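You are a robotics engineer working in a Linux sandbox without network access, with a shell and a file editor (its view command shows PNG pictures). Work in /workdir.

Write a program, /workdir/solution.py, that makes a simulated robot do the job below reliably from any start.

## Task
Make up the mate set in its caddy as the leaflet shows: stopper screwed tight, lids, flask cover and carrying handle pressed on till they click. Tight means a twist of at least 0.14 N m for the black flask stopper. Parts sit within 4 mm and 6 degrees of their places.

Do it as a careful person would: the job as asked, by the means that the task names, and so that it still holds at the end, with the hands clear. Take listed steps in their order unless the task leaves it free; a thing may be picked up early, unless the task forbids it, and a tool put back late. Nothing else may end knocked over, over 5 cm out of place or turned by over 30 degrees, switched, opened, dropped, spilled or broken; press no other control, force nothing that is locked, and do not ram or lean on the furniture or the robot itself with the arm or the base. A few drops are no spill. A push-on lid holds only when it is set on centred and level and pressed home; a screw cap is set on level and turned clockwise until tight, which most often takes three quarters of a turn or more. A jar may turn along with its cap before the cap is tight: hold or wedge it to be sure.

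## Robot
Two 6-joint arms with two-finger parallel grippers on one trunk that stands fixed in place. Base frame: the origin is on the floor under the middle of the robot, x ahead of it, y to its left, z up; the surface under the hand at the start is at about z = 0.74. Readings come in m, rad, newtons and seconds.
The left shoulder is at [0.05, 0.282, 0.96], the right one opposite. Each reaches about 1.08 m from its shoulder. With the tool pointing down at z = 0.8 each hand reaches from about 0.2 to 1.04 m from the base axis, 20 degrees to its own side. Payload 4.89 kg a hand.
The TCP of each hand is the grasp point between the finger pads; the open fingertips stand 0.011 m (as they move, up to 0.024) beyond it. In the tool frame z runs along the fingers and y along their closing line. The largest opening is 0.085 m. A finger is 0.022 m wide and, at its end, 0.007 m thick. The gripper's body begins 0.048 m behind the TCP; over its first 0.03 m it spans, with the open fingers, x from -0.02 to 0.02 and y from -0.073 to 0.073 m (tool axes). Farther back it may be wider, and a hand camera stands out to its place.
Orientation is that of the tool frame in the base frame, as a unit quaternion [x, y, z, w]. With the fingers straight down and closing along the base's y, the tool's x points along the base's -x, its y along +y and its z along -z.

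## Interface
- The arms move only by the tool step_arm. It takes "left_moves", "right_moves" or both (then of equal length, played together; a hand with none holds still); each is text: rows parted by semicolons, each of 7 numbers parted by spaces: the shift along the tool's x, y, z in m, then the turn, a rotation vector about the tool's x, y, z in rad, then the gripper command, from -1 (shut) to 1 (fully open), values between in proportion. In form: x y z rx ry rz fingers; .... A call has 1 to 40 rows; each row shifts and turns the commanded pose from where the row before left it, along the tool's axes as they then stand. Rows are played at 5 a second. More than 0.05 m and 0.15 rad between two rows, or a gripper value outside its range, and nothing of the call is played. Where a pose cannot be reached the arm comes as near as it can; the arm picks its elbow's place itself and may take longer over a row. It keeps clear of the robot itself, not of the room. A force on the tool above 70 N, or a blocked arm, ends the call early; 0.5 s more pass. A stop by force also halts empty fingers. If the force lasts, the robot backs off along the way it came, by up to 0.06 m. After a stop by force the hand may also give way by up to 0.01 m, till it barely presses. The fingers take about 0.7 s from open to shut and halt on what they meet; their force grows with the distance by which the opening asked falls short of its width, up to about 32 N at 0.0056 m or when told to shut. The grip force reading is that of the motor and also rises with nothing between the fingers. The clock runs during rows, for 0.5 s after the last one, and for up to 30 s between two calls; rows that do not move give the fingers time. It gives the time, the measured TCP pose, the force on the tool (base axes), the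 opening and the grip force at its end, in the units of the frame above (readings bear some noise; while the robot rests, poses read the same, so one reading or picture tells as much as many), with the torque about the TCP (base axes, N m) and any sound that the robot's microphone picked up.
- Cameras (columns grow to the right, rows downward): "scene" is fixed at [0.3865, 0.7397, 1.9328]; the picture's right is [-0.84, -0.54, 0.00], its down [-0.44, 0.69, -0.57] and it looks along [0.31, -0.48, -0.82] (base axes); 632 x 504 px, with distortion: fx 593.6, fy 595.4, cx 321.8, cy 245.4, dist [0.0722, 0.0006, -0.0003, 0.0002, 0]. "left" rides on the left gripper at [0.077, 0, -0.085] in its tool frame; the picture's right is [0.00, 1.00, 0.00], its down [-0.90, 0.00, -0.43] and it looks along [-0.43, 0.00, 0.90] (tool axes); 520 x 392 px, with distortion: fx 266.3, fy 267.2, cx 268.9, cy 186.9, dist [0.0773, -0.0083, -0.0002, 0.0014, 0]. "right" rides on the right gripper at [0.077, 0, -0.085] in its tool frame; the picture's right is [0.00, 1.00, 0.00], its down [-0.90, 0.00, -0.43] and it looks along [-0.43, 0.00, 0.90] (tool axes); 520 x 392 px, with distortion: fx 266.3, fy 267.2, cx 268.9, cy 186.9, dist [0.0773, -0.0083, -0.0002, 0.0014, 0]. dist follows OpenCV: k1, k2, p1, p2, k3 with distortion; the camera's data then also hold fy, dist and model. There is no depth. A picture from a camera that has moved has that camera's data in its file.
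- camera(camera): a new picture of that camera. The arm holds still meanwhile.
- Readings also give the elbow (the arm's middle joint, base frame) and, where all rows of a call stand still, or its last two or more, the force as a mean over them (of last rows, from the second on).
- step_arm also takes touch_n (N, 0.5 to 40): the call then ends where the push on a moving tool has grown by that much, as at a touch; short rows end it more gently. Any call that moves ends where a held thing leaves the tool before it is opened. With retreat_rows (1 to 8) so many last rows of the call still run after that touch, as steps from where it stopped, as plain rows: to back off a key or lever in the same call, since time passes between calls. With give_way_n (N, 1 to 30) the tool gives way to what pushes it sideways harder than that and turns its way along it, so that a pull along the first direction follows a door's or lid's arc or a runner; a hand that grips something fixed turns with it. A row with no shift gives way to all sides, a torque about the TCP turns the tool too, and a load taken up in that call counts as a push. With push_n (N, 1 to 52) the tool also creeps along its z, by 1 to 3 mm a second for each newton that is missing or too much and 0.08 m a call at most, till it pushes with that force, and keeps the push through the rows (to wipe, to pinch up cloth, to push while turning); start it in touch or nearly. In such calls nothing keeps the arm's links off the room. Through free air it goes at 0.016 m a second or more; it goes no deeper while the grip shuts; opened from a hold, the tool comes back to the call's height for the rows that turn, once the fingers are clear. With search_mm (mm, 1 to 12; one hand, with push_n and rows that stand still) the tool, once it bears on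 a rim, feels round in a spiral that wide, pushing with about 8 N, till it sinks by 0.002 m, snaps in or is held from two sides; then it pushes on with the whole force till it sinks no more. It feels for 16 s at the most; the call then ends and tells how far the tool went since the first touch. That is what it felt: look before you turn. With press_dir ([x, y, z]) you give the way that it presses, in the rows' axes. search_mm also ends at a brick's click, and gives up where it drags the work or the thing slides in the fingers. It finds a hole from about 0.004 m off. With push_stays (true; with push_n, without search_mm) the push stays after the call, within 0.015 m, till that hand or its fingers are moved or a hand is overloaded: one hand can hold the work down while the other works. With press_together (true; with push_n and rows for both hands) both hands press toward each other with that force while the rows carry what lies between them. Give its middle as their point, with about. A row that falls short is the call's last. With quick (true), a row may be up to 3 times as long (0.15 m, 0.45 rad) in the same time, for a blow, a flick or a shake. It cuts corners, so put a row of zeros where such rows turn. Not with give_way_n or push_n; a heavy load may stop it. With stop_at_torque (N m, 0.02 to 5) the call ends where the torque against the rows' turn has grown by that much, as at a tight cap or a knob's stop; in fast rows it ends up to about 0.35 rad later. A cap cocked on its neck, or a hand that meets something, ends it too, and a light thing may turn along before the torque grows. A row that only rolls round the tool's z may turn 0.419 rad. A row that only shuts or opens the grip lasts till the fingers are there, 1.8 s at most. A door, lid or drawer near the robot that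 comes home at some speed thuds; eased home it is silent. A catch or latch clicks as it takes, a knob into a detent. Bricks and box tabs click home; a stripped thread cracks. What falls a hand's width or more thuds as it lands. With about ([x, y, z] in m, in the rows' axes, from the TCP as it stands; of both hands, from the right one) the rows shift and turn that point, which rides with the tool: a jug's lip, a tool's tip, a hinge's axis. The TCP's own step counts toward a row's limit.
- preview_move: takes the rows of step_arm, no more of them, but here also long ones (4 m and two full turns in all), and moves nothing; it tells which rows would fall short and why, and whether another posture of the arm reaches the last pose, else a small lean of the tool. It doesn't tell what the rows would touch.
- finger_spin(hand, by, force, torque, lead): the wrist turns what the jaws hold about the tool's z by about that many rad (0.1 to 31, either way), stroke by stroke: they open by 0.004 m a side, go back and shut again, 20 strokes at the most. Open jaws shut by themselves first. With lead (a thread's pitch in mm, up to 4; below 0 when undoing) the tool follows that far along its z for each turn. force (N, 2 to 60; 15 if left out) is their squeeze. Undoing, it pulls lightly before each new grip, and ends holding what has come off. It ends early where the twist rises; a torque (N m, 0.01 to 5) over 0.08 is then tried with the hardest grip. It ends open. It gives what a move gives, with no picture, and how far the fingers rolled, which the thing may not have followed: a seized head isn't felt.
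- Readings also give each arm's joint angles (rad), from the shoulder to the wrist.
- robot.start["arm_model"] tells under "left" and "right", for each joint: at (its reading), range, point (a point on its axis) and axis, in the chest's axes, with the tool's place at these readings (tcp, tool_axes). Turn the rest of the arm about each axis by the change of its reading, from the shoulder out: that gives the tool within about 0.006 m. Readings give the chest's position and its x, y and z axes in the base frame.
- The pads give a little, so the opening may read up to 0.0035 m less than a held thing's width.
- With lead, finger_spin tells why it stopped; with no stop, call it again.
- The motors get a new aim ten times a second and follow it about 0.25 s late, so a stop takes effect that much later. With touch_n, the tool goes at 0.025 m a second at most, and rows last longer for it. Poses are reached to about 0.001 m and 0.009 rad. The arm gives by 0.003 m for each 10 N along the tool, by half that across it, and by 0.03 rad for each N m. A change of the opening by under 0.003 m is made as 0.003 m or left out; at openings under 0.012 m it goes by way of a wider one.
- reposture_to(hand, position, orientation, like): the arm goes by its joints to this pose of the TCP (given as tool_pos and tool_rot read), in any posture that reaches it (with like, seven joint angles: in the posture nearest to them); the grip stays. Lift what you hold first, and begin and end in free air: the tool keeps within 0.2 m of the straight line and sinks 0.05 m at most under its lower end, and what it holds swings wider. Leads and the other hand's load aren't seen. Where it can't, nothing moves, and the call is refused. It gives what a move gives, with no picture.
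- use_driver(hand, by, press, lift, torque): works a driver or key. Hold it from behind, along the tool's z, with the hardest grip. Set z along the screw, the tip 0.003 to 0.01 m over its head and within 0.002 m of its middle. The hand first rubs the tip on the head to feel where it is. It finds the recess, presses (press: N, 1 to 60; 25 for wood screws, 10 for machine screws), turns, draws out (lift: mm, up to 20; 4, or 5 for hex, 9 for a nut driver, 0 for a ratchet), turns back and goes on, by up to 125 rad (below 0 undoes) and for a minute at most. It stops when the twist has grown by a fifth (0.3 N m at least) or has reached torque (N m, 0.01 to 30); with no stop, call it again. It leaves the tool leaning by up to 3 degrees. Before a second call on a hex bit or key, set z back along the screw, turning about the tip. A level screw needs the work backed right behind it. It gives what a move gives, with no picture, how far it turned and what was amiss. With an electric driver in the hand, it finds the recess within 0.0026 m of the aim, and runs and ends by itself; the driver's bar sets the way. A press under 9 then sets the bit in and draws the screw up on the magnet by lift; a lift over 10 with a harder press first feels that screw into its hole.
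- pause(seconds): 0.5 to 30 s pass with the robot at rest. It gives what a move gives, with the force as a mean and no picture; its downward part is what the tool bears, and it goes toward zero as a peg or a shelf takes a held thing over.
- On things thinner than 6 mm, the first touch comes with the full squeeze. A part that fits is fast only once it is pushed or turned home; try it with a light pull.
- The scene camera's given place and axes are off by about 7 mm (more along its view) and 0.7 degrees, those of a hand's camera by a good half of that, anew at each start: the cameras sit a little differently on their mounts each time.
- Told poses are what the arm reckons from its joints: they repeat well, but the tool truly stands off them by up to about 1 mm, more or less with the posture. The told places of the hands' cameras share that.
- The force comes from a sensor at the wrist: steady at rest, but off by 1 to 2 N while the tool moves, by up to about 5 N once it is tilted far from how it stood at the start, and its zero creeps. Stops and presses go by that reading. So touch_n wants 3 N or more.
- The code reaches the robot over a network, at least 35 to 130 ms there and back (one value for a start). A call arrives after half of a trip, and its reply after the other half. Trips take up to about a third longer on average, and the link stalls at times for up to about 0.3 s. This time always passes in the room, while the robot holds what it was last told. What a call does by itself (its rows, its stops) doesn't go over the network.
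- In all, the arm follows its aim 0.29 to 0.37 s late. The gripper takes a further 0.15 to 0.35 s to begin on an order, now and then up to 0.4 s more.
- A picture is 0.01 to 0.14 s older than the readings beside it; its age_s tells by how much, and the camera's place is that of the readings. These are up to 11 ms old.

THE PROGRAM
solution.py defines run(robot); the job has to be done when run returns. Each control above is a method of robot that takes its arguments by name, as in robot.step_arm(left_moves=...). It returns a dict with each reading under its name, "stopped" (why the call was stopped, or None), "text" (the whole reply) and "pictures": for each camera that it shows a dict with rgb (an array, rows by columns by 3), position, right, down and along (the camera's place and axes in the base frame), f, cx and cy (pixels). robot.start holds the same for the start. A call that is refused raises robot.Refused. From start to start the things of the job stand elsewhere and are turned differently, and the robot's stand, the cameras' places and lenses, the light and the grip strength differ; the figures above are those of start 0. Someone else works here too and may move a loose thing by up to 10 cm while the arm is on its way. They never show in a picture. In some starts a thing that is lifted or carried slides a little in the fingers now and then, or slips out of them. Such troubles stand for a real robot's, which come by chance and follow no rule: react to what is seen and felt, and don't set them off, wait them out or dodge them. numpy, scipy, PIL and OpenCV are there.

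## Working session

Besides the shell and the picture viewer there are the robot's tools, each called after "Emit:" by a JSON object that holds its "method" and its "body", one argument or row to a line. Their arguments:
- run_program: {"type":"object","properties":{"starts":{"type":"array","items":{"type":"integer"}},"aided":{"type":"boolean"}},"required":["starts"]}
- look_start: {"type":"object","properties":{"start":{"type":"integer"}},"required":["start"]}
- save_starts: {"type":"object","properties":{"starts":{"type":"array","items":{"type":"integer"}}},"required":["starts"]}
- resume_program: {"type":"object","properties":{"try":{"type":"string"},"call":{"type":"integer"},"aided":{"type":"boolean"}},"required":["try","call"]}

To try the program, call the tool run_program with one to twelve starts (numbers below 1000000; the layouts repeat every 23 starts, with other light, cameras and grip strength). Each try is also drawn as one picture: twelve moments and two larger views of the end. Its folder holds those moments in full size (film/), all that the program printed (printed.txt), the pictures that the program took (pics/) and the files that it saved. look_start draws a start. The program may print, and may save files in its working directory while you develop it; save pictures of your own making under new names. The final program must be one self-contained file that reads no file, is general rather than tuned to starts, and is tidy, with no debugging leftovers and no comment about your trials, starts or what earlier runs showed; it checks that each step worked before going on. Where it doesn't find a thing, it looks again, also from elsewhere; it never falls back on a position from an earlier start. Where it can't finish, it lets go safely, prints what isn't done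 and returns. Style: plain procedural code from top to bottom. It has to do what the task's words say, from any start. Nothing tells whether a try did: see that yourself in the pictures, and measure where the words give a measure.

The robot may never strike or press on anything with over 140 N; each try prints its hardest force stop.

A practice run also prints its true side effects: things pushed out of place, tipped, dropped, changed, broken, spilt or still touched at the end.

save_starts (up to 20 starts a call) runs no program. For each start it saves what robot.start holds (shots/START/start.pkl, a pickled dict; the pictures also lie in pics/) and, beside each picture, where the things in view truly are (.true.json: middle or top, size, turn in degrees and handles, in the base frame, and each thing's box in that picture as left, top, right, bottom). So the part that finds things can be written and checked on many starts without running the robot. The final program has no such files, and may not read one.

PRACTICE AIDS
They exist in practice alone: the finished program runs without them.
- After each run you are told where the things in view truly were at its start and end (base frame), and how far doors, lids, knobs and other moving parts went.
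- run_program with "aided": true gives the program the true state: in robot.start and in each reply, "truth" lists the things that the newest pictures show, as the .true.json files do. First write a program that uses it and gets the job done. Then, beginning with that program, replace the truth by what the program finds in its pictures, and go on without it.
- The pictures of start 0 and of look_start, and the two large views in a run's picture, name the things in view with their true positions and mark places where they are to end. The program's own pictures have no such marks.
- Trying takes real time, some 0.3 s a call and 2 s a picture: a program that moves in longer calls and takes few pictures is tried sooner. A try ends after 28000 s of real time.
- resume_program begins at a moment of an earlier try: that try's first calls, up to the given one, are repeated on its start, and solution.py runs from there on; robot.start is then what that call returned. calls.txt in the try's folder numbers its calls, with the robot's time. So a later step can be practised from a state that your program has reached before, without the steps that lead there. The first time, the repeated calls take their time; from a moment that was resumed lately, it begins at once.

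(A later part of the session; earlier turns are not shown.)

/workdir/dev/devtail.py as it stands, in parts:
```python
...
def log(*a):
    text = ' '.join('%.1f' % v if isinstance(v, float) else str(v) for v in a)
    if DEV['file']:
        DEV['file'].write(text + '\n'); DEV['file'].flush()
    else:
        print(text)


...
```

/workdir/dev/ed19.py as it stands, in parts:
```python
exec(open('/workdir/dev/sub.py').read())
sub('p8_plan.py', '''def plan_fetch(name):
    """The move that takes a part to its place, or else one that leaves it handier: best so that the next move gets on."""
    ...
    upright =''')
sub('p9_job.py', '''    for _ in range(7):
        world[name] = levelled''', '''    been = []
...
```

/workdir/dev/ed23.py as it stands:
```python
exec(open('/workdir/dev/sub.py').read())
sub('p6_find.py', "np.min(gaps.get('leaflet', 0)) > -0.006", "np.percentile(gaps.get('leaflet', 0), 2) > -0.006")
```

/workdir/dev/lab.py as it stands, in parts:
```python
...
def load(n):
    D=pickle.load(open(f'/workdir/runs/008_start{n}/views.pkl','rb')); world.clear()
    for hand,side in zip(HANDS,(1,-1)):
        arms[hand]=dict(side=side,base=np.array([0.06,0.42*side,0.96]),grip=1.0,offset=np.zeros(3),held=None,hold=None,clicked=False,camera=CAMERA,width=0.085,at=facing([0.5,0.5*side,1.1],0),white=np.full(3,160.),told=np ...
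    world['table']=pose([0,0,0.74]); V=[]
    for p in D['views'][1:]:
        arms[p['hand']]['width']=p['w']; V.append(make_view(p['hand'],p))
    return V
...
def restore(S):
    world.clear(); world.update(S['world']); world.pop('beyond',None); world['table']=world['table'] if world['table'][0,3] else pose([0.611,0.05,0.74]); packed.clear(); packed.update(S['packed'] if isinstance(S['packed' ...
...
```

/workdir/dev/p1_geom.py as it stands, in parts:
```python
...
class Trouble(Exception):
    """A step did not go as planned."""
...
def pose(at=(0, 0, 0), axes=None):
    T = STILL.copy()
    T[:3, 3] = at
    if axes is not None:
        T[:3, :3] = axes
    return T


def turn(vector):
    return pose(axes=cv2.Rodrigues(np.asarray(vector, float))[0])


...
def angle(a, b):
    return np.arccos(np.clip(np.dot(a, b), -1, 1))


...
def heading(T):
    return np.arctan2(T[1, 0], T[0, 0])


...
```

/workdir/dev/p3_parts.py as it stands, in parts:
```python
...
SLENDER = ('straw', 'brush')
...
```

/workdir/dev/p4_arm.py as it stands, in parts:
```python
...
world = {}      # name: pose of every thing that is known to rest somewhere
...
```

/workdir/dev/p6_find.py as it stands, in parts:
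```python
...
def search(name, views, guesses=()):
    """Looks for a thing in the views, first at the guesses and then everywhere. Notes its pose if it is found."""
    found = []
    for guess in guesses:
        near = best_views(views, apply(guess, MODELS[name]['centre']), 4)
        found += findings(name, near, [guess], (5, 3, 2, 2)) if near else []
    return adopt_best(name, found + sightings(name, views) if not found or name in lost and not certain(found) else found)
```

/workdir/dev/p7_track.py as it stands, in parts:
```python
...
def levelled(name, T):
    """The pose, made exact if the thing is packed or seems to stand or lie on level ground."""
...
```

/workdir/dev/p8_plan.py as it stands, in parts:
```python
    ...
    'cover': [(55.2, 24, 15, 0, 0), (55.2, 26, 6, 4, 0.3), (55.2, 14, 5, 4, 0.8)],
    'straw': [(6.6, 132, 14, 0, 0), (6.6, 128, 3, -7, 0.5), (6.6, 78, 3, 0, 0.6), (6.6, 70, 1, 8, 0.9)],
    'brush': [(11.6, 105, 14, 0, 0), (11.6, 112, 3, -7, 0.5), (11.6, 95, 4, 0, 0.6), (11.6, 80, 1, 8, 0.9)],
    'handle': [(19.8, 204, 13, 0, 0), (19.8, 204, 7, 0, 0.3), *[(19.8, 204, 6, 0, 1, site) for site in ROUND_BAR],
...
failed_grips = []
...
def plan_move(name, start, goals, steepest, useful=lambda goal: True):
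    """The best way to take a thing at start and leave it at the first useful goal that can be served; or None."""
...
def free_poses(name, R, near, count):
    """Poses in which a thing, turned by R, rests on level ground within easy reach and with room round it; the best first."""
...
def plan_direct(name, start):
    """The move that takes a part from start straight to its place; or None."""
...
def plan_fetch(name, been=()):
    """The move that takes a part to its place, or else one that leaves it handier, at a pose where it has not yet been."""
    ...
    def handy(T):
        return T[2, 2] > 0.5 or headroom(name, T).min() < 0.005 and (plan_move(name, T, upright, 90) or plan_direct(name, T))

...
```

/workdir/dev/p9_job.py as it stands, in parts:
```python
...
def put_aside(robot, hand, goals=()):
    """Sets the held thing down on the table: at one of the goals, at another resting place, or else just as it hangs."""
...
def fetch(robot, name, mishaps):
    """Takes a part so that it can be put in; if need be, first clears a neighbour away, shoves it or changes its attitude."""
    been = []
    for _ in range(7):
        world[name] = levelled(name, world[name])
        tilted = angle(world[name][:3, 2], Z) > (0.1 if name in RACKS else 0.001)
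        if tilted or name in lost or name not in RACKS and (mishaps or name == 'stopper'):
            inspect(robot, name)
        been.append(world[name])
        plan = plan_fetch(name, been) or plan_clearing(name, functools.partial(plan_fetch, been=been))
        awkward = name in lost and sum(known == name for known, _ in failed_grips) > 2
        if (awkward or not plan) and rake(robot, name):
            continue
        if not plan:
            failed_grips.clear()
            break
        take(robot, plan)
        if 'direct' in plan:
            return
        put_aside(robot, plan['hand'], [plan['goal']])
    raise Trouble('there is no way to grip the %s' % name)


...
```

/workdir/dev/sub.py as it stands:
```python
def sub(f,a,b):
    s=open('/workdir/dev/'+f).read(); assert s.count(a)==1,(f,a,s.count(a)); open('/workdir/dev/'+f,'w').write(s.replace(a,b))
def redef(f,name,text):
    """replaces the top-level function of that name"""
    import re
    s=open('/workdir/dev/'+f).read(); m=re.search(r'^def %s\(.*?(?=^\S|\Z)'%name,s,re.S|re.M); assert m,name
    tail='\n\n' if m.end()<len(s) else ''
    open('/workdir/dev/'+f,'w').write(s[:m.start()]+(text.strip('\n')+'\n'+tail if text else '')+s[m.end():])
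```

```bash
cd /workdir/dev; cat > ed24.py <<'E'
exec(open('/workdir/dev/sub.py').read())
sub('p8_plan.py',"""    'straw': [(6.6, 132, 14, 0, 0), (6.6, 128, 3, -7, 0.5), (6.6, 78, 3, 0, 0.6), (6.6, 70, 1, 8, 0.9)],
    'brush': [(11.6, 105, 14, 0, 0), (11.6, 112, 3, -7, 0.5), (11.6, 95, 4, 0, 0.6), (11.6, 80, 1, 8, 0.9)],""",
"""    'straw': [(6.6, 132, 14, 0, 0), (6.6, 128, 3, -7, 0.5), (6.6, 126, 1.8, -9, 0.8), (6.6, 78, 3, 0, 0.6), (6.6, 70, 1, 8, 0.9)],
    'brush': [(11.6, 105, 14, 0, 0), (11.6, 112, 3, -7, 0.5), (11.6, 110, 2.5, -8, 0.8), (11.6, 95, 4, 0, 0.6), (11.6, 80, 1, 8, 0.9)],""")
sub('p8_plan.py',"(plan_move(name, T, upright, 90) or plan_direct(name, T))","(plan_move(name, T, upright, 90) or plan_direct(name, levelled(name, T)))")
sub('p9_job.py',"""        put_aside(robot, plan['hand'], [plan['goal']])
    raise Trouble('there is no way""","""        put_aside(robot, plan['hand'], [plan['goal'], pose(Z * 0.004) @ plan['goal']])
    raise Trouble('there is no way""")
E
python ed24.py; cat > x87.py <<'E'
exec(open('/workdir/dev/lab.py').read())
import glob,re,sys
np.set_printoptions(precision=0,suppress=True,linewidth=200)
part=int(sys.argv[1]); rng=np.random.default_rng(part)
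runs=['034_start156']+[d.split('/')[-1] for d in sorted(glob.glob('/workdir/runs/03[024]_start*')+glob.glob('/workdir/runs/029_start*'))]
for r in runs[part::2]:
    log_=open('/workdir/runs/%s/log.txt'%r).read()
    for name in SLENDER:
        m=re.search(r'==== %s call (\d+)'%name,log_)
        if not m: continue
        S=pickle.load(open('/workdir/runs/%s/state_%s.pkl'%(r,m.group(1)),'rb')); restore(S); failed_grips.clear()
        R=turn(Z*rng.uniform(0,6.28))@turn(-Y*np.pi/2)
        near=np.array([rng.uniform(.7,.92),rng.uniform(-.1,.45),.74])
        c=free_poses(name,R,near,5)
        if not c: continue
        world[name]=levelled(name,c[rng.integers(len(c))]); been=[]; t0=time.time(); out=[]
        for k in range(5):
            been.append(world[name]); out.append('%s %s'%(world[name][:2,3]*1000,world[name][:2,2]*100))
            plan=plan_fetch(name,been)
            if not plan: out.append('NONE'); break
            out.append('%s p%.0f r%s'%(plan['hand'],np.degrees(angle(plan['grip'][:3,2],-Z)),np.array(plan['room'])*1000))
            if 'direct' in plan: out.append('OK'); break
            world[name]=levelled(name,plan['goal'])
        print(r,name,'caddy',world['caddy'][:2,3]*1000,round(np.degrees(heading(world['caddy']))),' | '.join(out),'%.0fs'%(time.time()-t0),flush=True)
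E
export OMP_NUM_THREADS=1 OPENBLAS_NUM_THREADS=1; (timeout 560 python x87.py 0 > /tmp/x87_0.txt 2>&1 &) ; timeout 560 python x87.py 1 > /tmp/x87_1.txt 2>&1; sleep 5; cat /tmp/x87_0.txt /tmp/x87_1.txt
```

```text
034_start156 straw caddy [743.  30.] 90 [ 741. -317.] [66. 75.] | right p95 r[4. 4.] | [ 895. -290.] [-100.   -0.] | right p40 r[ 1. 12.] | OK 12s
029_start116 straw caddy [713. -43.] 90 [ 864. -179.] [-38.  92.] | right p70 r[1. 7.] | OK 7s
029_start116 brush caddy [713. -43.] 90 [782. 203.] [13. 99.] | left p20 r[ 1. 12.] | OK 2s
029_start118 straw caddy [741. -51.] 73 [ 940. -199.] [-100.   -2.] | right p95 r[4. 6.] | [ 925. -320.] [-100.   -0.] | right p55 r[ 1. 10.] | OK 15s
029_start118 brush caddy [741. -51.] 73 [767. 158.] [13. 99.] | left p25 r[ 2. 11.] | OK 1s
029_start120 straw caddy [683. 121.] 90 [767. 111.] [ 31. -95.] | right p30 r[1. 7.] | OK 1s
029_start120 brush caddy [682. 121.] 90 [ 879. -111.] [-71. -70.] | right p35 r[ 2. 11.] | OK 1s
029_start122 straw caddy [772.  71.] 107 [809. 240.] [ 75. -67.] | left p85 r[2. 3.] | [ 925. -170.] [-100.   -0.] | left p40 r[ 1. 11.] | OK 11s
029_start122 brush caddy [772.  71.] 107 [855. 373.] [40. 92.] | left p80 r[ 2. 12.] | OK 4s
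030_start124 straw caddy [733. -49.] 73 [ 914. -264.] [-66. -75.] | right p95 r[4. 6.] | [ 925. -290.] [-100.   -0.] | right p55 r[ 2. 11.] | OK 13s
030_start124 brush caddy [732. -49.] 73 [827. -97.] [ 37. -93.] | right p70 r[1. 7.] | OK 4s
030_start126 straw caddy [743.  50.] -81 [728. 443.] [ 63. -78.] | left p55 r[ 1. 10.] | OK 6s
030_start126 brush caddy [743.  50.] -81 [ 798. -280.] [83. 56.] | right p85 r[ 2. 12.] | OK 3s
030_start128 straw caddy [680. 121.] 90 [786. 129.] [-14. -99.] | left p55 r[ 1. 12.] | OK 4s
030_start128 brush caddy [680. 121.] 90 [ 821. -209.] [-49.  87.] | left p85 r[ 3. 12.] | OK 6s
030_start130 straw caddy [713. -41.] 73 [875. 262.] [-93. -36.] | right p40 r[ 1. 12.] | OK 2s
030_start130 brush caddy [713. -41.] 73 [ 791. -151.] [ 95. -31.] | right p90 r[5. 6.] | [ 912. -185.] [-100.   -0.] | left p75 r[ 1. 12.] | OK 19s
032_start132 straw caddy [753. -20.] 73 [ 743. -263.] [ 83. -56.] | right p65 r[ 1. 11.] | OK 5s
032_start132 brush caddy [755. -19.] 73 [735. 235.] [88. 48.] | left p65 r[ 1. 12.] | OK 6s
032_start134 straw caddy [733. -50.] -107 [ 875. -377.] [-93.  36.] | left p40 r[ 1. 11.] | OK 1s
032_start134 brush caddy [734. -51.] -107 [792. 220.] [69. 72.] | left p70 r[ 2. 12.] | OK 4s
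032_start136 straw caddy [744.  50.] 98 [730. 430.] [100.  -0.] | left p90 r[1. 3.] | [880. 430.] [-100.   -0.] | left p75 r[1. 2.] | OK 13s
032_start136 brush caddy [743.  50.] 98 [867. 428.] [-100.    3.] | left p40 r[ 1. 12.] | OK 1s
032_start149 straw caddy [741.  51.] -82 [775. 326.] [100.  -2.] | left p85 r[ 2. 11.] | OK 2s
032_start149 brush caddy [741.  51.] -82 [797. 192.] [ 86. -51.] | left p90 r[3. 8.] | OK 3s
034_start156 straw caddy [743.  30.] 90 [801. 375.] [-75. -66.] | left p80 r[1. 2.] | [ 925. -215.] [-100.   -0.] | left p30 r[ 1. 12.] | OK 15s
034_start160 straw caddy [682. 120.] 90 [938. 220.] [-98.  21.] | left p80 r[2. 8.] | OK 4s
034_start160 brush caddy [682. 120.] 91 [895.  98.] [-96.  27.] | left p90 r[3. 5.] | OK 5s
034_start163 straw caddy [722.  71.] 99 [ 832. -263.] [-77.  64.] | right p35 r[ 2. 11.] | OK 1s
034_start163 brush caddy [722.  72.] 99 [ 870. -274.] [-32.  95.] | right p55 r[2. 3.] | OK 5s
034_start171 straw caddy [742. -41.] -107 [732. 202.] [97. 24.] | left p75 r[ 2. 11.] | OK 2s
029_start115 straw caddy [746.  28.] 98 [730. 425.] [100.   7.] | left p90 r[2. 4.] | [880. 430.] [-100.   -0.] | left p40 r[ 1. 12.] | OK 8s
029_start115 brush caddy [746.  28.] 98 [ 841. -202.] [ 38. -93.] | right p120 r[2. 5.] | [ 837. -230.] [-100.   -0.] | right p35 r[ 1. 10.] | OK 12s
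029_start117 straw caddy [711.  70.] -90 [ 727. -235.] [ 84. -54.] | right p65 r[ 1. 12.] | OK 3s
029_start117 brush caddy [711.  70.] -90 [ 774. -260.] [97. 23.] | right p85 r[ 2. 12.] | OK 2s
029_start119 straw caddy [683. 120.] 90 [795. 261.] [ 33. -94.] | left p75 r[ 2. 11.] | OK 4s
029_start119 brush caddy [683. 120.] 90 [838. 145.] [-29. -96.] | left p60 r[ 1. 12.] | OK 6s
029_start121 straw caddy [741. -40.] 73 [ 716. -291.] [ 19. -98.] | right p100 r[4. 5.] | [ 865. -320.] [-100.   -0.] | right p40 r[ 1. 10.] | OK 8s
029_start121 brush caddy [740. -40.] 73 [ 810. -411.] [16. 99.] | right p40 r[ 2. 11.] | OK 1s
030_start123 straw caddy [740. -38.] -107 [815. 284.] [-53. -85.] | right p75 r[ 2. 11.] | OK 6s
030_start123 brush caddy [740. -38.] -107 [ 805. -183.] [72. 70.] | right p90 r[ 3. 12.] | OK 3s
030_start125 straw caddy [752. -30.] -107 [ 930. -223.] [-86.  50.] | right p75 r[ 2. 11.] | OK 6s
030_start125 brush caddy [752. -30.] -107 [893. 319.] [-92. -38.] | right p40 r[ 2. 12.] | OK 3s
030_start127 straw caddy [712.  79.] -81 [772. 344.] [84. 55.] | left p75 r[ 2. 11.] | OK 4s
030_start127 brush caddy [712.  79.] -81 [ 728. -174.] [100.   7.] | right p75 r[ 2. 12.] | OK 3s
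030_start129 straw caddy [721.  90.] -73 [866.  17.] [-42.  91.] | left p85 r[ 2. 11.] | OK 6s
030_start129 brush caddy [722.  90.] -73 [ 780. -244.] [-32.  95.] | left p75 r[ 2. 12.] | OK 8s
032_start131 straw caddy [720. -71.] 73 [821. 221.] [-61.  79.] | left p40 r[ 2. 10.] | OK 1s
032_start131 brush caddy [720. -71.] 73 [841. 342.] [ 15. -99.] | left p65 r[ 1. 12.] | OK 5s
032_start133 straw caddy [741.  31.] 90 [ 731. -334.] [19. 98.] | left p70 r[1. 3.] | OK 4s
032_start133 brush caddy [741.  29.] 90 [750. 292.] [64. 77.] | left p55 r[ 1. 12.] | OK 7s
032_start135 straw caddy [732.  81.] -73 [ 894. -154.] [-58. -81.] | right p100 r[3. 4.] | [ 925. -230.] [-100.   -0.] | left p45 r[ 1. 11.] | OK 16s
032_start135 brush caddy [732.  81.] -73 [737. 337.] [85. 53.] | left p65 r[ 1. 12.] | OK 4s
032_start137 straw caddy [683. 119.] 90 [930. 183.] [-87.  49.] | left p55 r[ 1. 12.] | OK 9s
032_start137 brush caddy [683. 119.] 90 [837. -93.] [  -3. -100.] | right p95 r[5. 4.] | [ 897. -125.] [-100.   -0.] | right p40 r[2. 7.] | OK 16s
034_start152 straw caddy [730.  79.] -73 [871. 379.] [-48.  87.] | left p80 r[1. 9.] | OK 4s
034_start152 brush caddy [730.  80.] -73 [746. 504.] [ 71. -71.] | left p60 r[ 1. 12.] | OK 5s
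034_start158 straw caddy [730.  80.] -73 [822. 453.] [-43. -90.] | left p65 r[ 1. 10.] | OK 4s
034_start158 brush caddy [730.  80.] -73 [795. 205.] [ 88. -48.] | left p90 r[3. 7.] | OK 3s
034_start161 straw caddy [743.  39.] 99 [750. 436.] [ 73. -68.] | left p70 r[1. 3.] | OK 4s
034_start161 brush caddy [743.  39.] 99 [ 817. -306.] [-67.  74.] | left p40 r[ 1. 12.] | OK 2s
034_start166 straw caddy [681. 119.] 90 [779. 553.] [ 55. -84.] | left p55 r[ 1. 12.] | OK 3s
034_start166 brush caddy [681. 119.] 90 [868. 567.] [  -4. -100.] | left p40 r[ 2. 10.] | OK 1s
```

```bash
cd /workdir/dev; grep -n "DROPS" -B2 -A22 devtail.py | head -80; cat build.py
```

```text
4-import pickle, sys, time, traceback, copy, os
5-np.set_printoptions(precision=1, suppress=True, linewidth=200)
6:DROPS = {}
7-DEV = dict(calls=0, file=None, t=0, pics=0, robot=None, truth=None)
8-
9-
10-def log(*a):
11-    text = ' '.join('%.1f' % v if isinstance(v, float) else str(v) for v in a)
12-    if DEV['file']:
13-        DEV['file'].write(text + '\n'); DEV['file'].flush()
14-    else:
15-        print(text)
16-
17-
18-def dev_state():
19-    return dict(world=dict(world), packed=dict(packed), arms={h: {k: v for k, v in a.items() if k != 'view'} for h, a in arms.items()},
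20-                extra={k: copy.deepcopy(globals()[k]) for k in globals().get('DEV_EXTRA', ())}, calls=DEV['calls'])
21-
22-
23-def dev_checkpoint(label):
24-    log('==== %s call %d t %.0f' % (label, DEV['calls'], DEV['t']))
25-    if DEV['file']:
26-        pickle.dump(dev_state(), open('state_%d.pkl' % DEV['calls'], 'wb'))
27-
28-
--
106-    rng = DEV.setdefault('rng', np.random.default_rng(int(world['left board'][1, 3] * 1e7) % 100000))
107-    DEV['drop'] = None
108:    if name not in DEV.setdefault('tried', set()) and rng.uniform() < DROPS.get(name.rstrip(' 123'), DROPS.get('*', 0)):
109-        DEV['drop'] = DEV['t'] + rng.uniform(1.2, 4.7)
110-    DEV['tried'].add(name)
111-
112-
113-def dev_drop(kw):
114-    hand = 'left' if 'left_moves' in kw else 'right'
115-    if not DEV.get('drop') or not arms[hand]['held'] or len(kw) > 1:
116-        return False
117-    rows = kw[hand + '_moves'].split('; ')
118-    k = max(int((DEV['drop'] - DEV['t'] - 1.0 * (len(rows) > 5)) / 0.2), 0)
119-    if k >= len(rows):
120-        return False
121-    wide = min(2 * (arms[hand]['span'] + 0.012) / WIDEST - 1, 1)
122-    rows = (rows + ['0 0 0 0 0 0 -1'] * 4)[:min(k + 4, 40)]
123-    kw[hand + '_moves'] = '; '.join(r if i < k else r.rsplit(' ', 1)[0] + ' %.3f' % wide for i, r in enumerate(rows))
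124-    log('DROP', arms[hand]['held'], 'row', k)
125-    DEV['drop'] = None
126-    return True
127-
128-
129-def dev_give_up(name, count, trouble):
130-    """Practice: skips a part that cannot be recovered, with all that goes on it."""
131:    if DROPS and count > 4 and name not in ('caddy', 'set'):
132-        log('GIVEUP', name, trouble)
133-        pickle.dump(dev_state(), open('giveup_%d.pkl' % DEV['calls'], 'wb'))
134-        done.update([name] + [part for part in STEPS if STEPS[part][0] == name])
135-
136-
137-class Spy:
138-    def __init__(self, robot):
139-        self.robot, self.start, self.Refused = robot, robot.start, robot.Refused
140-        self.tape = open('tape.pkl', 'wb')
141-        self.save('start', {}, robot.start)
142-
143-    def save(self, name, kw, reply):
144-        r = dict(reply)
145-        r['pictures'] = {c: dict(p, rgb=cv2.imencode('.png', p['rgb'])[1]) for c, p in (reply.get('pictures') or {}).items()} if name in ('camera', 'start') else {}
146-        pickle.dump((DEV['calls'], name, kw, r, dev_state() if name == 'camera' else None), self.tape); self.tape.flush()
147-
148-    def __getattr__(self, name):
149-        def call(**kw):
150-            DEV['calls'] += 1
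151-            dropped = name == 'step_arm' and dev_drop(kw)
152-            try:
153-                reply = getattr(self.robot, name)(**kw)
# build.py dev [resume_state [entry_file]] | final
import sys,glob,re
src=''.join(open(f).read() for f in sorted(glob.glob('/workdir/dev/p[0-9]*_*.py')))
if sys.argv[1]=='final':
    src=''.join(l for l in src.splitlines(True) if not l.rstrip().endswith('# DEV'))
else:
    src+=open('/workdir/dev/devtail.py').read()+'\nRESUME = %r\nENTRY = finish\n'%(sys.argv[2] if len(sys.argv)>2 else None)
    if len(sys.argv)>3: src+=open(sys.argv[3]).read()
compile(src,'solution.py','exec')
open('/workdir/solution.py','w').write(src); print(len(src.splitlines()),'lines')
```

```bash
cd /workdir/dev; python build.py dev; echo "DROPS = {'straw':1,'brush':1}" >> ../solution.py
```

```text
2359 lines
```

Emit:
{"method": "run_program", "body": {
  "starts": [156,118,122,136,135,121],
  "aided": true
}}

```text
start 156: the program ran to its end; ended at 1796 s after 731 calls; force stops 0; side effects: none; picture: runs/035_start156/film.png
truly, at the start (base frame, m): mate caddy middle [0.822, 0.06, 0.768], turned 161.0 degrees; caddy divider middle [0.821, 0.287, 0.784], turned -3.0 degrees; caddy divider middle [0.866, 0.284, 0.784], turned -3.0 degrees; caddy divider middle [0.911, 0.282, 0.784], turned -3.0 degrees; slim blue flask middle [0.793, 0.373, 0.822], turned 82.0 degrees; small wooden mate middle [0.736, 0.289, 0.791], turned -93.0 degrees; steel mate straw middle [0.926, 0.376, 0.826], turned -93.0 degrees; straw brush middle [0.93, 0.436, 0.813], turned -93.0 degrees; green yerba tin middle [0.853, -0.162, 0.789], turned 156.0 degrees; white pourer middle [1.005, -0.122, 0.753], turned 12.0 degrees; red sugar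 tin middle [1.018, -0.274, 0.783], turned -64.0 degrees; white pourer middle [0.82, -0.313, 0.764], turned 52.0 degrees; black flask stopper middle [0.877, 0.365, 0.765], turned -65.0 degrees; steel flask cover middle [0.756, 0.472, 0.771], turned 70.0 degrees; green tin lid middle [0.663, -0.181, 0.768], turned 92.0 degrees; red tin lid middle [0.675, -0.311, 0.769], turned 96.0 degrees
truly, at the end (base frame, m): mate caddy middle [0.752, 0.028, 0.768], turned 90.0 degrees; caddy divider middle [0.742, -0.04, 0.781], turned -90.0 degrees; caddy divider middle [0.742, 0.027, 0.781], turned -90.0 degrees; caddy divider middle [0.742, 0.095, 0.781], turned -90.0 degrees; slim blue flask middle [0.742, -0.074, 0.819], turned 44.0 degrees; small wooden mate middle [0.741, 0.13, 0.788], turned 172.0 degrees; steel mate straw middle [0.791, -0.04, 0.821], turned -74.0 degrees; straw brush middle [0.791, 0.095, 0.808], turned 139.0 degrees; green yerba tin middle [0.742, -0.005, 0.786], turned -122.0 degrees; red sugar tin middle [0.743, 0.062, 0.786], turned 8.0 degrees; steel flask cover middle [0.742, -0.074, 0.894], turned 15.0 degrees; green tin lid middle [0.742, -0.005, 0.831], turned 30.0 degrees; red tin lid middle [0.743, 0.062, 0.831], turned -171.0 degrees; carrying handle middle [0.742, 0.028, 0.864], turned 90.0 degrees
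The set is made up.
t 1796 cpu 214 packed 16 troubles 4

start 118: the program ran to its end; ended at 1495 s after 646 calls; force stops 0; side effects: none; picture: runs/035_start118/film.png
truly, at the start (base frame, m): mate caddy middle [0.849, 0.025, 0.768], turned 178.0 degrees; caddy divider middle [0.826, 0.176, 0.784], turned 8.0 degrees; caddy divider middle [0.871, 0.182, 0.784], turned 8.0 degrees; caddy divider middle [0.916, 0.188, 0.784], turned 8.0 degrees; slim blue flask middle [0.827, 0.341, 0.822], turned -168.0 degrees; small wooden mate middle [0.743, 0.162, 0.791], turned -82.0 degrees; steel mate straw middle [0.912, 0.284, 0.826], turned -82.0 degrees; straw brush middle [0.904, 0.343, 0.813], turned -82.0 degrees; green yerba tin middle [0.871, -0.302, 0.789], turned 83.0 degrees; white pourer middle [0.996, -0.185, 0.753], turned 137.0 degrees; red sugar tin middle [0.91, -0.39, 0.789], turned -90.0 degrees; white pourer middle [1.005, -0.36, 0.76], turned 145.0 degrees; black flask stopper middle [0.746, 0.265, 0.765], turned 87.0 degrees; steel flask cover middle [0.725, 0.374, 0.769], turned 97.0 degrees; green tin lid middle [0.672, -0.236, 0.764], turned -173.0 degrees; red tin lid middle [0.653, -0.393, 0.765], turned -110.0 degrees
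truly, at the end (base frame, m): mate caddy middle [0.75, -0.052, 0.768], turned 73.0 degrees; caddy divider middle [0.721, -0.114, 0.781], turned -107.0 degrees; caddy divider middle [0.741, -0.05, 0.781], turned -107.0 degrees; caddy divider middle [0.76, 0.016, 0.781], turned -107.0 degrees; slim blue flask middle [0.71, -0.147, 0.819], turned 152.0 degrees; small wooden mate middle [0.77, 0.049, 0.788], turned -166.0 degrees; steel mate straw middle [0.768, -0.129, 0.821], turned -130.0 degrees; straw brush middle [0.807, 0.002, 0.808], turned 118.0 degrees; green yerba tin middle [0.732, -0.082, 0.786], turned 148.0 degrees; red sugar tin middle [0.751, -0.017, 0.786], turned 38.0 degrees; steel flask cover middle [0.71, -0.147, 0.894], turned -16.0 degrees; green tin lid middle [0.732, -0.082, 0.831], turned -171.0 degrees; red tin lid middle [0.751, -0.017, 0.831], turned -81.0 degrees; carrying handle middle [0.74, -0.049, 0.864], turned 73.0 degrees
The set is made up.
t 1494 cpu 177 packed 16 troubles 2

start 122: the program ran to its end; ended at 1428 s after 629 calls; force stops 0; side effects: none; picture: runs/035_start122/film.png
truly, at the start (base frame, m): mate caddy middle [0.845, 0.097, 0.768], turned 27.0 degrees; caddy divider middle [0.873, 0.33, 0.784], turned -3.0 degrees; caddy divider middle [0.918, 0.328, 0.784], turned -3.0 degrees; caddy divider middle [0.963, 0.325, 0.784], turned -3.0 degrees; slim blue flask middle [0.875, 0.444, 0.822], turned -179.0 degrees; small wooden mate middle [0.762, 0.316, 0.791], turned 166.0 degrees; steel mate straw middle [0.979, 0.419, 0.826], turned -93.0 degrees; straw brush middle [0.982, 0.479, 0.813], turned -93.0 degrees; green yerba tin middle [1.017, -0.022, 0.769], turned 9.0 degrees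; white pourer middle [0.911, -0.16, 0.764], turned -180.0 degrees; red sugar tin middle [1.005, -0.228, 0.789], turned -109.0 degrees; white pourer middle [0.844, -0.236, 0.764], turned 139.0 degrees; black flask stopper middle [0.743, 0.408, 0.766], turned -13.0 degrees; steel flask cover middle [0.882, 0.549, 0.767], turned 134.0 degrees; green tin lid middle [0.727, -0.084, 0.764], turned 33.0 degrees; red tin lid middle [0.711, -0.251, 0.767], turned 135.0 degrees
truly, at the end (base frame, m): mate caddy middle [0.781, 0.072, 0.768], turned 107.0 degrees; caddy divider middle [0.791, 0.004, 0.781], turned -73.0 degrees; slim blue flask middle [0.8, -0.03, 0.819], turned 147.0 degrees; steel mate straw middle [0.838, 0.018, 0.821], turned -172.0 degrees; straw brush middle [0.799, 0.149, 0.808], turned 114.0 degrees; green yerba tin middle [0.782, 0.036, 0.786], turned -165.0 degrees; steel flask cover middle [0.8, -0.03, 0.894], turned 26.0 degrees; green tin lid middle [0.782, 0.036, 0.831], turned -81.0 degrees; red tin lid middle [0.76, 0.1, 0.831], turned 120.0 degrees; carrying handle middle [0.771, 0.069, 0.864], turned 107.0 degrees
The set is made up.
t 1428 cpu 125 packed 16 troubles 2

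start 136: the program ran to its end; ended at 1622 s after 688 calls; force stops 0; side effects: none; picture: runs/035_start136/film.png
truly, at the start (base frame, m): mate caddy middle [0.82, 0.075, 0.768], turned 35.0 degrees; caddy divider middle [0.83, 0.28, 0.784], turned 0.0 degrees; caddy divider middle [0.875, 0.28, 0.784], turned 0.0 degrees; caddy divider middle [0.92, 0.28, 0.784], turned 0.0 degrees; slim blue flask middle [0.821, 0.568, 0.767], turned -178.0 degrees; small wooden mate middle [0.745, 0.277, 0.791], turned -90.0 degrees; steel mate straw middle [0.93, 0.375, 0.826], turned -90.0 degrees; straw brush middle [0.93, 0.435, 0.814], turned -90.0 degrees; green yerba tin middle [0.91, -0.195, 0.789], turned -90.0 degrees; white pourer middle [0.816, -0.137, 0.76], turned 64.0 degrees; red sugar tin middle [1.012, -0.208, 0.784], turned -76.0 degrees; white pourer middle [0.918, -0.288, 0.764], turned -166.0 degrees; black flask stopper middle [0.643, 0.412, 0.76], turned 86.0 degrees; steel flask cover middle [0.934, 0.499, 0.767], turned 1.0 degrees; green tin lid middle [0.681, -0.145, 0.765], turned 136.0 degrees; red tin lid middle [0.723, -0.278, 0.769], turned 153.0 degrees
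truly, at the end (base frame, m): mate caddy middle [0.751, 0.051, 0.768], turned 99.0 degrees; caddy divider middle [0.752, -0.018, 0.781], turned -81.0 degrees; caddy divider middle [0.741, 0.049, 0.781], turned -81.0 degrees; caddy divider middle [0.731, 0.116, 0.781], turned -80.0 degrees; slim blue flask middle [0.757, -0.051, 0.819], turned 103.0 degrees; small wooden mate middle [0.726, 0.15, 0.788], turned -163.0 degrees; steel mate straw middle [0.801, -0.011, 0.821], turned -59.0 degrees; straw brush middle [0.78, 0.125, 0.808], turned -81.0 degrees; green yerba tin middle [0.749, 0.015, 0.786], turned 3.0 degrees; red sugar tin middle [0.736, 0.083, 0.786], turned 46.0 degrees; steel flask cover middle [0.757, -0.051, 0.894], turned 48.0 degrees; green tin lid middle [0.749, 0.015, 0.831], turned -144.0 degrees; red tin lid middle [0.736, 0.083, 0.831], turned -141.0 degrees; carrying handle middle [0.741, 0.049, 0.864], turned 99.0 degrees
The set is made up.
t 1622 cpu 155 packed 16 troubles 3

start 135: the program ran to its end; ended at 2117 s after 881 calls; force stops 0; side effects: none; picture: runs/035_start135/film.png
truly, at the start (base frame, m): mate caddy middle [0.809, 0.123, 0.768], turned -157.0 degrees; caddy divider middle [0.83, 0.33, 0.784], turned 0.0 degrees; caddy divider middle [0.875, 0.33, 0.784], turned 0.0 degrees; caddy divider middle [0.92, 0.33, 0.784], turned 0.0 degrees; slim blue flask middle [1.067, 0.362, 0.767], turned 93.0 degrees; small wooden mate middle [0.745, 0.327, 0.791], turned -90.0 degrees; steel mate straw middle [0.93, 0.425, 0.826], turned -90.0 degrees; straw brush middle [0.93, 0.485, 0.814], turned -90.0 degrees; green yerba tin middle [0.91, -0.145, 0.789], turned -90.0 degrees; white pourer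 middle [0.913, -0.24, 0.764], turned 113.0 degrees; red sugar tin middle [1.011, -0.161, 0.784], turned -56.0 degrees; white pourer middle [0.815, -0.258, 0.764], turned 101.0 degrees; black flask stopper middle [0.99, 0.52, 0.754], turned -82.0 degrees; steel flask cover middle [0.722, 0.505, 0.771], turned -128.0 degrees; green tin lid middle [0.659, -0.099, 0.764], turned 64.0 degrees; red tin lid middle [0.726, -0.198, 0.769], turned 134.0 degrees
truly, at the end (base frame, m): mate caddy middle [0.722, 0.077, 0.768], turned -73.0 degrees; caddy divider middle [0.712, 0.146, 0.781], turned -72.0 degrees; caddy divider middle [0.733, 0.08, 0.781], turned -73.0 degrees; caddy divider middle [0.753, 0.016, 0.781], turned -73.0 degrees; slim blue flask middle [0.699, 0.177, 0.819], turned 133.0 degrees; small wooden mate middle [0.763, -0.017, 0.788], turned -174.0 degrees; steel mate straw middle [0.804, 0.457, 0.826], turned -96.0 degrees; straw brush middle [0.704, 0.0, 0.808], turned 33.0 degrees; green yerba tin middle [0.723, 0.114, 0.786], turned 10.0 degrees; red sugar tin middle [0.743, 0.049, 0.786], turned -19.0 degrees; steel flask cover middle [0.699, 0.177, 0.894], turned -150.0 degrees; green tin lid middle [0.723, 0.114, 0.831], turned 49.0 degrees; red tin lid middle [0.743, 0.049, 0.831], turned 126.0 degrees; carrying handle middle [0.732, 0.08, 0.864], turned 108.0 degrees
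The set is made up.
t 2117 cpu 209 packed 15 troubles 8

start 121: the program ran to its end; ended at 1554 s after 671 calls; force stops 0; side effects: none; picture: runs/035_start121/film.png
truly, at the start (base frame, m): mate caddy middle [0.774, -0.161, 0.768], turned 9.0 degrees; caddy divider middle [0.829, 0.187, 0.784], turned -1.0 degrees; caddy divider middle [0.874, 0.186, 0.784], turned -1.0 degrees; caddy divider middle [0.919, 0.185, 0.784], turned -1.0 degrees; slim blue flask middle [0.785, 0.365, 0.822], turned 168.0 degrees; small wooden mate middle [0.736, 0.168, 0.791], turned 49.0 degrees; steel mate straw middle [0.931, 0.28, 0.826], turned -91.0 degrees; straw brush middle [0.932, 0.34, 0.813], turned -91.0 degrees; green yerba tin middle [1.02, -0.339, 0.783], turned -86.0 degrees; white pourer middle [0.863, -0.303, 0.764], turned 93.0 degrees; red sugar tin middle [0.997, -0.175, 0.778], turned 152.0 degrees; white pourer middle [0.825, -0.39, 0.764], turned -90.0 degrees; black flask stopper middle [0.915, 0.435, 0.754], turned 77.0 degrees; steel flask cover middle [0.673, 0.34, 0.769], turned -166.0 degrees; green tin lid middle [0.695, -0.299, 0.769], turned -92.0 degrees; red tin lid middle [0.695, -0.39, 0.769], turned -101.0 degrees
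truly, at the end (base frame, m): mate caddy middle [0.753, -0.043, 0.768], turned 73.0 degrees; caddy divider middle [0.723, -0.105, 0.781], turned -107.0 degrees; caddy divider middle [0.743, -0.04, 0.781], turned -107.0 degrees; caddy divider middle [0.763, 0.025, 0.781], turned -107.0 degrees; slim blue flask middle [0.712, -0.138, 0.819], turned 123.0 degrees; small wooden mate middle [0.773, 0.057, 0.788], turned -42.0 degrees; steel mate straw middle [0.771, -0.12, 0.821], turned -17.0 degrees; straw brush middle [0.811, 0.011, 0.808], turned -93.0 degrees; green yerba tin middle [0.733, -0.073, 0.786], turned -163.0 degrees; red sugar tin middle [0.753, -0.007, 0.786], turned 11.0 degrees; steel flask cover middle [0.712, -0.138, 0.894], turned -167.0 degrees; green tin lid middle [0.733, -0.073, 0.831], turned 14.0 degrees; red tin lid middle [0.753, -0.007, 0.831], turned 25.0 degrees; carrying handle middle [0.743, -0.04, 0.864], turned 73.0 degrees
The set is made up.
t 1554 cpu 93 packed 16 troubles 2
```

```bash
cd /workdir/runs; for d in 035_*; do echo == $d; sed -n '/==== straw/,/==== handle/p' $d/log.txt | grep -E "^(DROP|TROUBLE|GIVEUP|rake|Traceback|hunt|plan|width|ground|touch| +rest)" | cut -c1-130 | uniq -c; done
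```

```text
== 035_start118
      1 plan straw left pitch 5 lean 5/5 roll 98/-129 open 31/31 room 12.0/10.1 to [ 768.8 -130.   746. ]
      1 width 6.8 6.6
      1 DROP straw row 9
      1 TROUBLE the straw slipped out of the fingers
      1      rest straw [821.1 253.2 755.7] est-true [ 0.1 -0.8 -1.3] T92/91
      1 plan straw right pitch 40 lean 52/40 roll 13/48 open 31/31 room 1.2/10.1 to [ 767.5 -128.7  746.3]
      1 ground True -0.1
      1 width 6.8 6.6
      1 touch (0, 0) 0.0 [-0.9  1.   0.  -2.4  1.4  7.2]
      1 plan brush left pitch 0 lean 0/0 roll -2/15 open 36/36 room 12.0/12.0 to [806.9   1.3 746.1]
      1 width 12.0 11.6
      1 DROP brush row 9
      1 TROUBLE the brush slipped out of the fingers
      1      rest brush [877.6  24.9 746.5] est-true [ 0.6 -1.1 -0.5] T91/91
      1 plan brush right pitch 45 lean 46/45 roll -89/67 open 36/36 room 1.9/9.2 to [807.1   0.9 746.5]
      1 ground True -1.2
      1 width 12.0 11.6
      1 touch (0, 0) -1.3 [-1.  -0.9 -1.3 -1.1  0.5  1.4]
== 035_start121
      1 plan straw left pitch 5 lean 5/5 roll 136/-134 open 31/31 room 12.0/11.1 to [ 769.9 -119.1  746.2]
      1 width 7.1 6.6
      1 DROP straw row 2
      1 TROUBLE the straw slipped out of the fingers
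      1      rest straw [929.2 280.8 826.3] est-true [-0.8  0.8  0.3] T0/0
      1 plan straw left pitch 5 lean 5/5 roll 137/-134 open 31/31 room 12.0/11.1 to [ 770.9 -119.1  745.9]
      1 width 6.7 6.6
      1 touch (0, 0) -0.4 [-0.7 -0.2 -0.4 -2.   1.3  0.5]
      1 plan brush left pitch 0 lean 0/0 roll -7/14 open 36/36 room 12.0/12.0 to [808.1  11.3 746.3]
      1 width 12.0 11.6
      1 DROP brush row 0
      1 TROUBLE the brush slipped out of the fingers
      1      rest brush [930.3 339.8 813.8] est-true [-0.7  0.8 -0.2] T0/0
      1 plan brush left pitch 0 lean 0/0 roll -0/14 open 36/36 room 12.0/12.0 to [810.   11.  745.8]
      1 width 12.0 11.6
      1 touch (0, 0) 1.2 [ 0.3  1.   1.2  1.7 -4.3  0.3]
== 035_start122
      1 plan straw left pitch 10 lean 10/10 roll 146/93 open 31/31 room 12.0/12.0 to [839.5  18.8 746. ]
      1 width 6.9 6.6
      1 DROP straw row 0
      1 TROUBLE the straw slipped out of the fingers
      1      rest straw [979.8 420.8 825.8] est-true [ 0.8 -0.2 -0.2] T0/0
      1 plan straw left pitch 10 lean 10/10 roll 147/93 open 31/31 room 12.0/12.0 to [838.7  18.5 745.8]
      1 width 7.1 6.6
      1 touch (0, 0) 0.1 [ 0.2 -0.8  0.1 -1.8  0.3  1. ]
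      1 plan brush left pitch 10 lean 10/10 roll 147/33 open 36/36 room 11.9/11.9 to [799.4 149.1 746. ]
      1 width 11.6 11.6
      1 DROP brush row 8
      1 TROUBLE the brush slipped out of the fingers
      1      rest brush [934.9 328.7 756.9] est-true [ 0.9  0.7 -1.1] T91/91
      1 plan brush left pitch 80 lean 11/80 roll 92/21 open 36/36 room 2.1/12.0 to [798.9 148.6 745.9]
      1 ground True 3.0
      1 width 11.6 11.6
      1 touch (0, 0) -0.4 [ 0.7  0.2 -0.4  3.9 -2.1  2.7]
== 035_start135
      1 plan straw left pitch 0 lean 0/0 roll 6/62 open 31/31 room 12.2/10.8 to [664.  130.3 745.9]
      1 width 6.8 6.6
      1 DROP straw row 0
      1 TROUBLE the straw slipped out of the fingers
      1      rest straw [929.8 424.1 825.5] est-true [-0.2  0.1 -0.5] T0/0
      1 plan straw left pitch 0 lean 0/0 roll 5/62 open 31/31 room 12.2/10.8 to [664.4 130.1 746.2]
      1 width 7.1 6.6
      4 TROUBLE there is no free way for the right hand
      1 GIVEUP straw there is no free way for the right hand
      1 plan brush left pitch 0 lean 0/0 roll 5/40 open 36/36 room 12.0/11.6 to [704.5   4.8 745.9]
      1 width 11.6 11.6
      1 DROP brush row 10
      1 TROUBLE the brush slipped out of the fingers
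      1      rest brush [854.1 144.7 746.3] est-true [ 0.1 -0.3 -0.7] T91/91
      1 plan brush left pitch 80 lean 11/80 roll -92/4 open 36/36 room 2.1/12.0 to [704.4   4.3 746.2]
      1 ground True 3.0
      1 width 11.6 11.6
      1 touch (0, 0) -1.2 [ -0.5  -1.   -1.2 -10.5  -2.3  -5.8]
== 035_start136
      1 plan straw left pitch 0 lean 0/0 roll -5/56 open 31/31 room 12.2/10.7 to [802.6 -10.  746.1]
      1 width 7.3 6.6
      1 DROP straw row 0
      1 TROUBLE the straw slipped out of the fingers
      1      rest straw [931.6 375.1 826.4] est-true [1.6 0.1 0.4] T0/0
      1 plan straw left pitch 0 lean 0/0 roll -6/56 open 31/31 room 12.2/10.7 to [801.  -10.1 745.9]
      1 width 7.3 6.6
      1 touch (0, 0) 2.4 [-0.8 -0.1  2.4 -5.2  0.3 -2.1]
      1 plan brush left pitch 0 lean 0/0 roll 5/33 open 36/36 room 12.0/12.0 to [780.7 124.1 746.1]
      1 width 11.7 11.6
      1 DROP brush row 0
      1 TROUBLE the brush slipped out of the fingers
      1      rest brush [931.3 435.3 813.8] est-true [ 1.3  0.3 -0.2] T0/0
      1 plan brush left pitch 0 lean 0/0 roll -2/29 open 36/36 room 12.0/12.0 to [780.5 124.2 745.9]
      1 width 12.1 11.6
      1 touch (0, 0) 1.8 [ 0.2 -1.2  1.8 -6.  -2.1  1.4]
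== 035_start156
      1 plan straw left pitch 0 lean 0/0 roll 2/50 open 31/31 room 12.2/11.4 to [792.4 -40.5 746. ]
      1 width 6.7 6.6
      1 DROP straw row 5
      1 TROUBLE the straw slipped out of the fingers
      1      rest straw [879.3 196.5 751.1] est-true [ 0.3 -0.5 -1.9] T96/97
      1 plan straw left pitch 60 lean 36/60 roll 86/142 open 31/31 room 2.5/10.7 to [792.  -39.1 746.3]
      1 ground True 3.1
      1 width 7.1 6.6
      1 touch (0, 0) -0.0 [-0.6 -0.  -0.  -7.3  1.5  1.8]
      1 plan brush left pitch 0 lean 0/0 roll 6/26 open 36/36 room 12.0/12.0 to [791.9  95.8 746. ]
      1 width 11.5 11.6
      1 DROP brush row 7
      1 TROUBLE the brush slipped out of the fingers
      1      rest brush [973.9  74.5 746.3] est-true [ 0.9 -0.5 -0.7] T91/91
      1 plan brush left pitch 65 lean 26/65 roll -129/-141 open 36/36 room 1.4/11.9 to [791.4  97.2 746.3]
      1 ground True 2.6
      1 width 11.5 11.6
      1 touch (0, 0) -0.2 [ 0.7  0.2 -0.2  1.2 -2.7  7.2]
```

```bash
cd /workdir/runs; sed -n '/==== straw/,/==== brush/p' 035_start135/log.txt | grep -vE "^ +(near|packed|far) (div|green|red|mate|flask|stop|pour|cover|left|right|handle|brush)" | cut -c1-200 | sed -n 40,130p; ls 035_start135/*.pkl | tr '\n' ' '
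```

```text
  divider 3 [753.1  15.5 781.1] y-72 T0 n137 e31 w30 c60 est-true [ 0.1 -0.5  0.1] T0/0
  straw [929.6 424.9 825.5] y-1 T0 n127 e74 w62 c49 est-true [-0.4  0.9 -0.5] T0/0
  brush [930.  485.  812.8] y3 T0 n163 e74 w63 c85 est-true [-0.  -0.  -1.2] T0/0
  flask [699.4 176.2 819.2] y-72 T0 n137 e51 w45 c79 est-true [ 0.4 -0.8  0.2] T0/0
  mate [763.5 -17.2 788.1] y-72 T0 n395 e47 w41 c64 est-true [ 0.5 -0.2  0.1] T0/0
  green tin [723.3 113.9 786.1] y-72 T0 n33 e47 w36 c42 est-true [ 0.3 -0.1  0.1] T0/0
  red tin [743.8  47.9 786.1] y-72 T0 n65 e37 w29 c46 est-true [ 0.8 -0.1  0.1] T0/0
  green lid [723.1 113.9 830.6] y-72 T0 n187 e56 w42 c96 est-true [ 0.1 -0.1 -0.4] T0/0
  red lid [743.5  48.8 830.6] y-72 T0 n210 e53 w40 c96 est-true [ 0.5  0.8 -0.4] T0/0
  stopper [699.4 176.2 891.7] y-72 T0 n13 e34 w28 c50 est-true [ 0.4 -0.8 -0.3] T0/0
  pourer 1 [723.5 114.7 830.3] y-72 T0 n3 e41 w40 c37 est-true [1.5 0.7 0.3] T0/0
  pourer 2 [745.   47.2 830.3] y-72 T0 n1 e38 w50 c50 est-true [ 2.  -0.8  0.3] T0/0
  cover [700.6 176.6 894.2] y-72 T0 n229 e53 w44 c79 est-true [ 1.6 -0.4  0.2] T0/0
==== straw call 613 t 1385
#617 pic left
#619 pic left
#621 pic left
  inspect straw [0. 0. 0.] [0. 0. 0.] n148 e70 w67 c58
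     rest straw [929.8 424.1 825.5] est-true [-0.2  0.1 -0.5] T0/0
plan straw left pitch 0 lean 0/0 roll 5/62 open 31/31 room 12.2/10.8 to [664.4 130.1 746.2]
#624 pic left
  near straw [ 0.5 -0.   0. ] [-0.  0.  0.] n51 e74 w63 c48
#626 t1426 step l {'touch_n': 6} F [-0.2  1.   0.3] M [-19.  -3.   3.] w30.9 
#627 pic left
  near straw [0.2 0.1 0.1] [-0.  0.  0.] n122 e79 w65 c47
width 7.1 6.6
grip off [ 0.1  0.3 -0.   1.1 -0.9 -6. ]
#630 pic left
  load0 straw [ 0.2 -0.2  0. ] [0.1 0.1 0. ] n50 e82 w64 c48
     held est-true [ 0.6 -1.  -0.4] T0/0
#634 pic right
#636 pic right
#638 pic right
  load0 straw [-0.5  3.2 -1.2] [-1.  -0.1 -0. ] n199 e70 w70 c74
     held est-true [-0.6  1.6 -0.6] T1/0
  near caddy [-0.8  3.4 -0.3] [ 0.  -0.  -0.3] n759 e60 w51 c93
TROUBLE there is no free way for the right hand
#644 pic right
#646 pic right
#648 pic right
#650 pic right
#652 pic right
#654 pic right
  near caddy [-1.3  0.1 -0.1] [ 0.  -0.  -0.1] n399 e69 w66 c85
mount left [-2.8  1.6  1.9 -1.3 -4.4 -4.4]
mount right [ 1.8 -0.2  2.7  1.9 -7.8  2.3]
  left board [821.  409.3 764.1] y-0 T0 n0 e0 w50 c50 
  right board [ 830.5 -216.8  757.4] y-0 T1 n616 e85 w82 c93 
  leaflet [1146.7  117.9  862.8] y-6 T30 n65 e72 w36 c76 
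  caddy [720.7  80.8 767.9] y-73 T0 n401 e69 w66 c84 est-true [-1.3  3.8 -0.1] T0/0
  handle [ 829.4 -316.7  856.5] y-0 T0 n301 e77 w71 c74 
  divider 1 [710.4 148.8 780.9] y-73 T0 n31 e67 w49 c70 est-true [-1.6  2.8 -0.1] T0/0
  divider 2 [730.5  83.8 780.9] y-73 T0 n56 e56 w48 c75 est-true [-1.5  3.8 -0.1] T0/0
  divider 3 [750.5  18.8 780.9] y-73 T0 n97 e55 w40 c86 est-true [-2.5  2.8 -0.1] T0/0
straw MISSING [([0.72, 0.501, 1.033], 0)]
  brush [930.  485.  812.8] y3 T0 n0 e0 w50 c50 est-true [-0.  -0.  -1.2] T0/0
  flask [698.  179.9 818.9] y-73 T0 n77 e58 w55 c83 est-true [-1.   2.9 -0.1] T0/0
  mate [760.8 -13.9 787.9] y-73 T0 n258 e53 w43 c70 est-true [-2.2  3.1 -0.1] T0/0
  green tin [721.5 117.5 785.9] y-73 T0 n19 e45 w43 c46 est-true [-1.5  3.5 -0.1] T0/0
  red tin [741.5  51.3 785.9] y-73 T0 n49 e48 w45 c64 est-true [-1.5  3.3 -0.1] T0/0
  green lid [721.2 117.4 830.4] y-73 T0 n117 e54 w53 c95 est-true [-1.8  3.4 -0.6] T0/0
  red lid [741.2  52.2 830.4] y-73 T0 n112 e54 w54 c98 est-true [-1.8  4.2 -0.6] T0/0
  stopper [698.  179.9 891.4] y-73 T0 n4 e36 w40 c40 est-true [-1.   2.9 -0.6] T0/0
  pourer 1 [721.6 118.2 830.1] y-73 T0 n0 e0 w50 c50 est-true [-0.4  4.2  0.1] T0/0
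  pourer 2 [742.7  50.6 830.1] y-73 T0 n1 e25 w50 c29 est-true [-0.3  2.6  0.1] T0/0
  cover [699.2 180.4 893.9] y-73 T0 n61 e55 w50 c78 est-true [ 0.2  3.4 -0.1] T0/0
==== straw call 654 t 1487
#659 pic right
#661 pic right
#663 pic right
  load0 straw [-0.2 -0.5 -0.3] [-0.1  0.4  0. ] n200 e69 w70 c75
     held est-true [-0.9  1.8  1.2] T0/1
  near caddy [ 0.9  0.8 -0.4] [ 0. -0.  0.] n763 e60 w39 c93
TROUBLE there is no free way for the right hand
#669 pic right
#671 pic right
#673 pic right
#675 pic right
#677 pic right
#679 pic right
  near caddy [-0.2 -0.8 -0.1] [ 0.  -0.   0.1] n401 e70 w64 c87
mount left [-2.8  1.6  1.9 -1.3 -4.4 -4.4]
mount right [ 1.8 -0.2  2.7  1.9 -7.8  2.3]
  left board [821.6 409.6 764.2] y0 T1 n135 e79 w74 c75 
  right board [ 830.5 -216.7  757.3] y-0 T1 n628 e84 w82 c93 
  leaflet [1146.7  117.9  862.8] y-6 T30 n64 e72 w35 c75 
  caddy [721.4  80.7 767.9] y-73 T0 n398 e70 w64 c85 est-true [-0.6  3.7 -0.1] T0/0
  handle [ 829.9 -316.5  856.5] y-0 T0 n283 e78 w70 c72 
  divider 1 [711.  148.7 780.9] y-73 T0 n36 e67 w47 c70 est-true [-1.   2.7 -0.1] T0/0
  divider 2 [731.2  83.8 780.9] y-73 T0 n55 e59 w55 c79 est-true [-0.8  3.8 -0.1] T0/0
  divider 3 [751.4  18.9 780.9] y-73 T0 n79 e58 w57 c87 est-true [-1.6  2.9 -0.1] T0/0
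035_start135/giveup_715.pkl 035_start135/state_114.pkl 035_start135/state_158.pkl 035_start135/state_190.pkl 035_start135/state_235.pkl 035_start135/state_255.pkl 035_start135/state_308.pkl 035_start135/state_32.pkl 035_start135/state_388.pkl 035_start135/state_409.pkl 035_start135/state_429.pkl 035_start135/state_450.pkl 035_start135/state_486.pkl 035_start135/state_49.pkl 035_start135/state_528.pkl 035_start135/state_571.pkl 035_start135/state_613.pkl 035_start135/state_654.pkl 035_start135/state_679.pkl 035_start135/state_706.pkl 035_start135/state_733.pkl 035_start135/state_74.pkl 035_start135/state_783.pkl 035_start135/state_820.pkl 035_start135/state_94.pkl 035_start135/tape.pkl 
```

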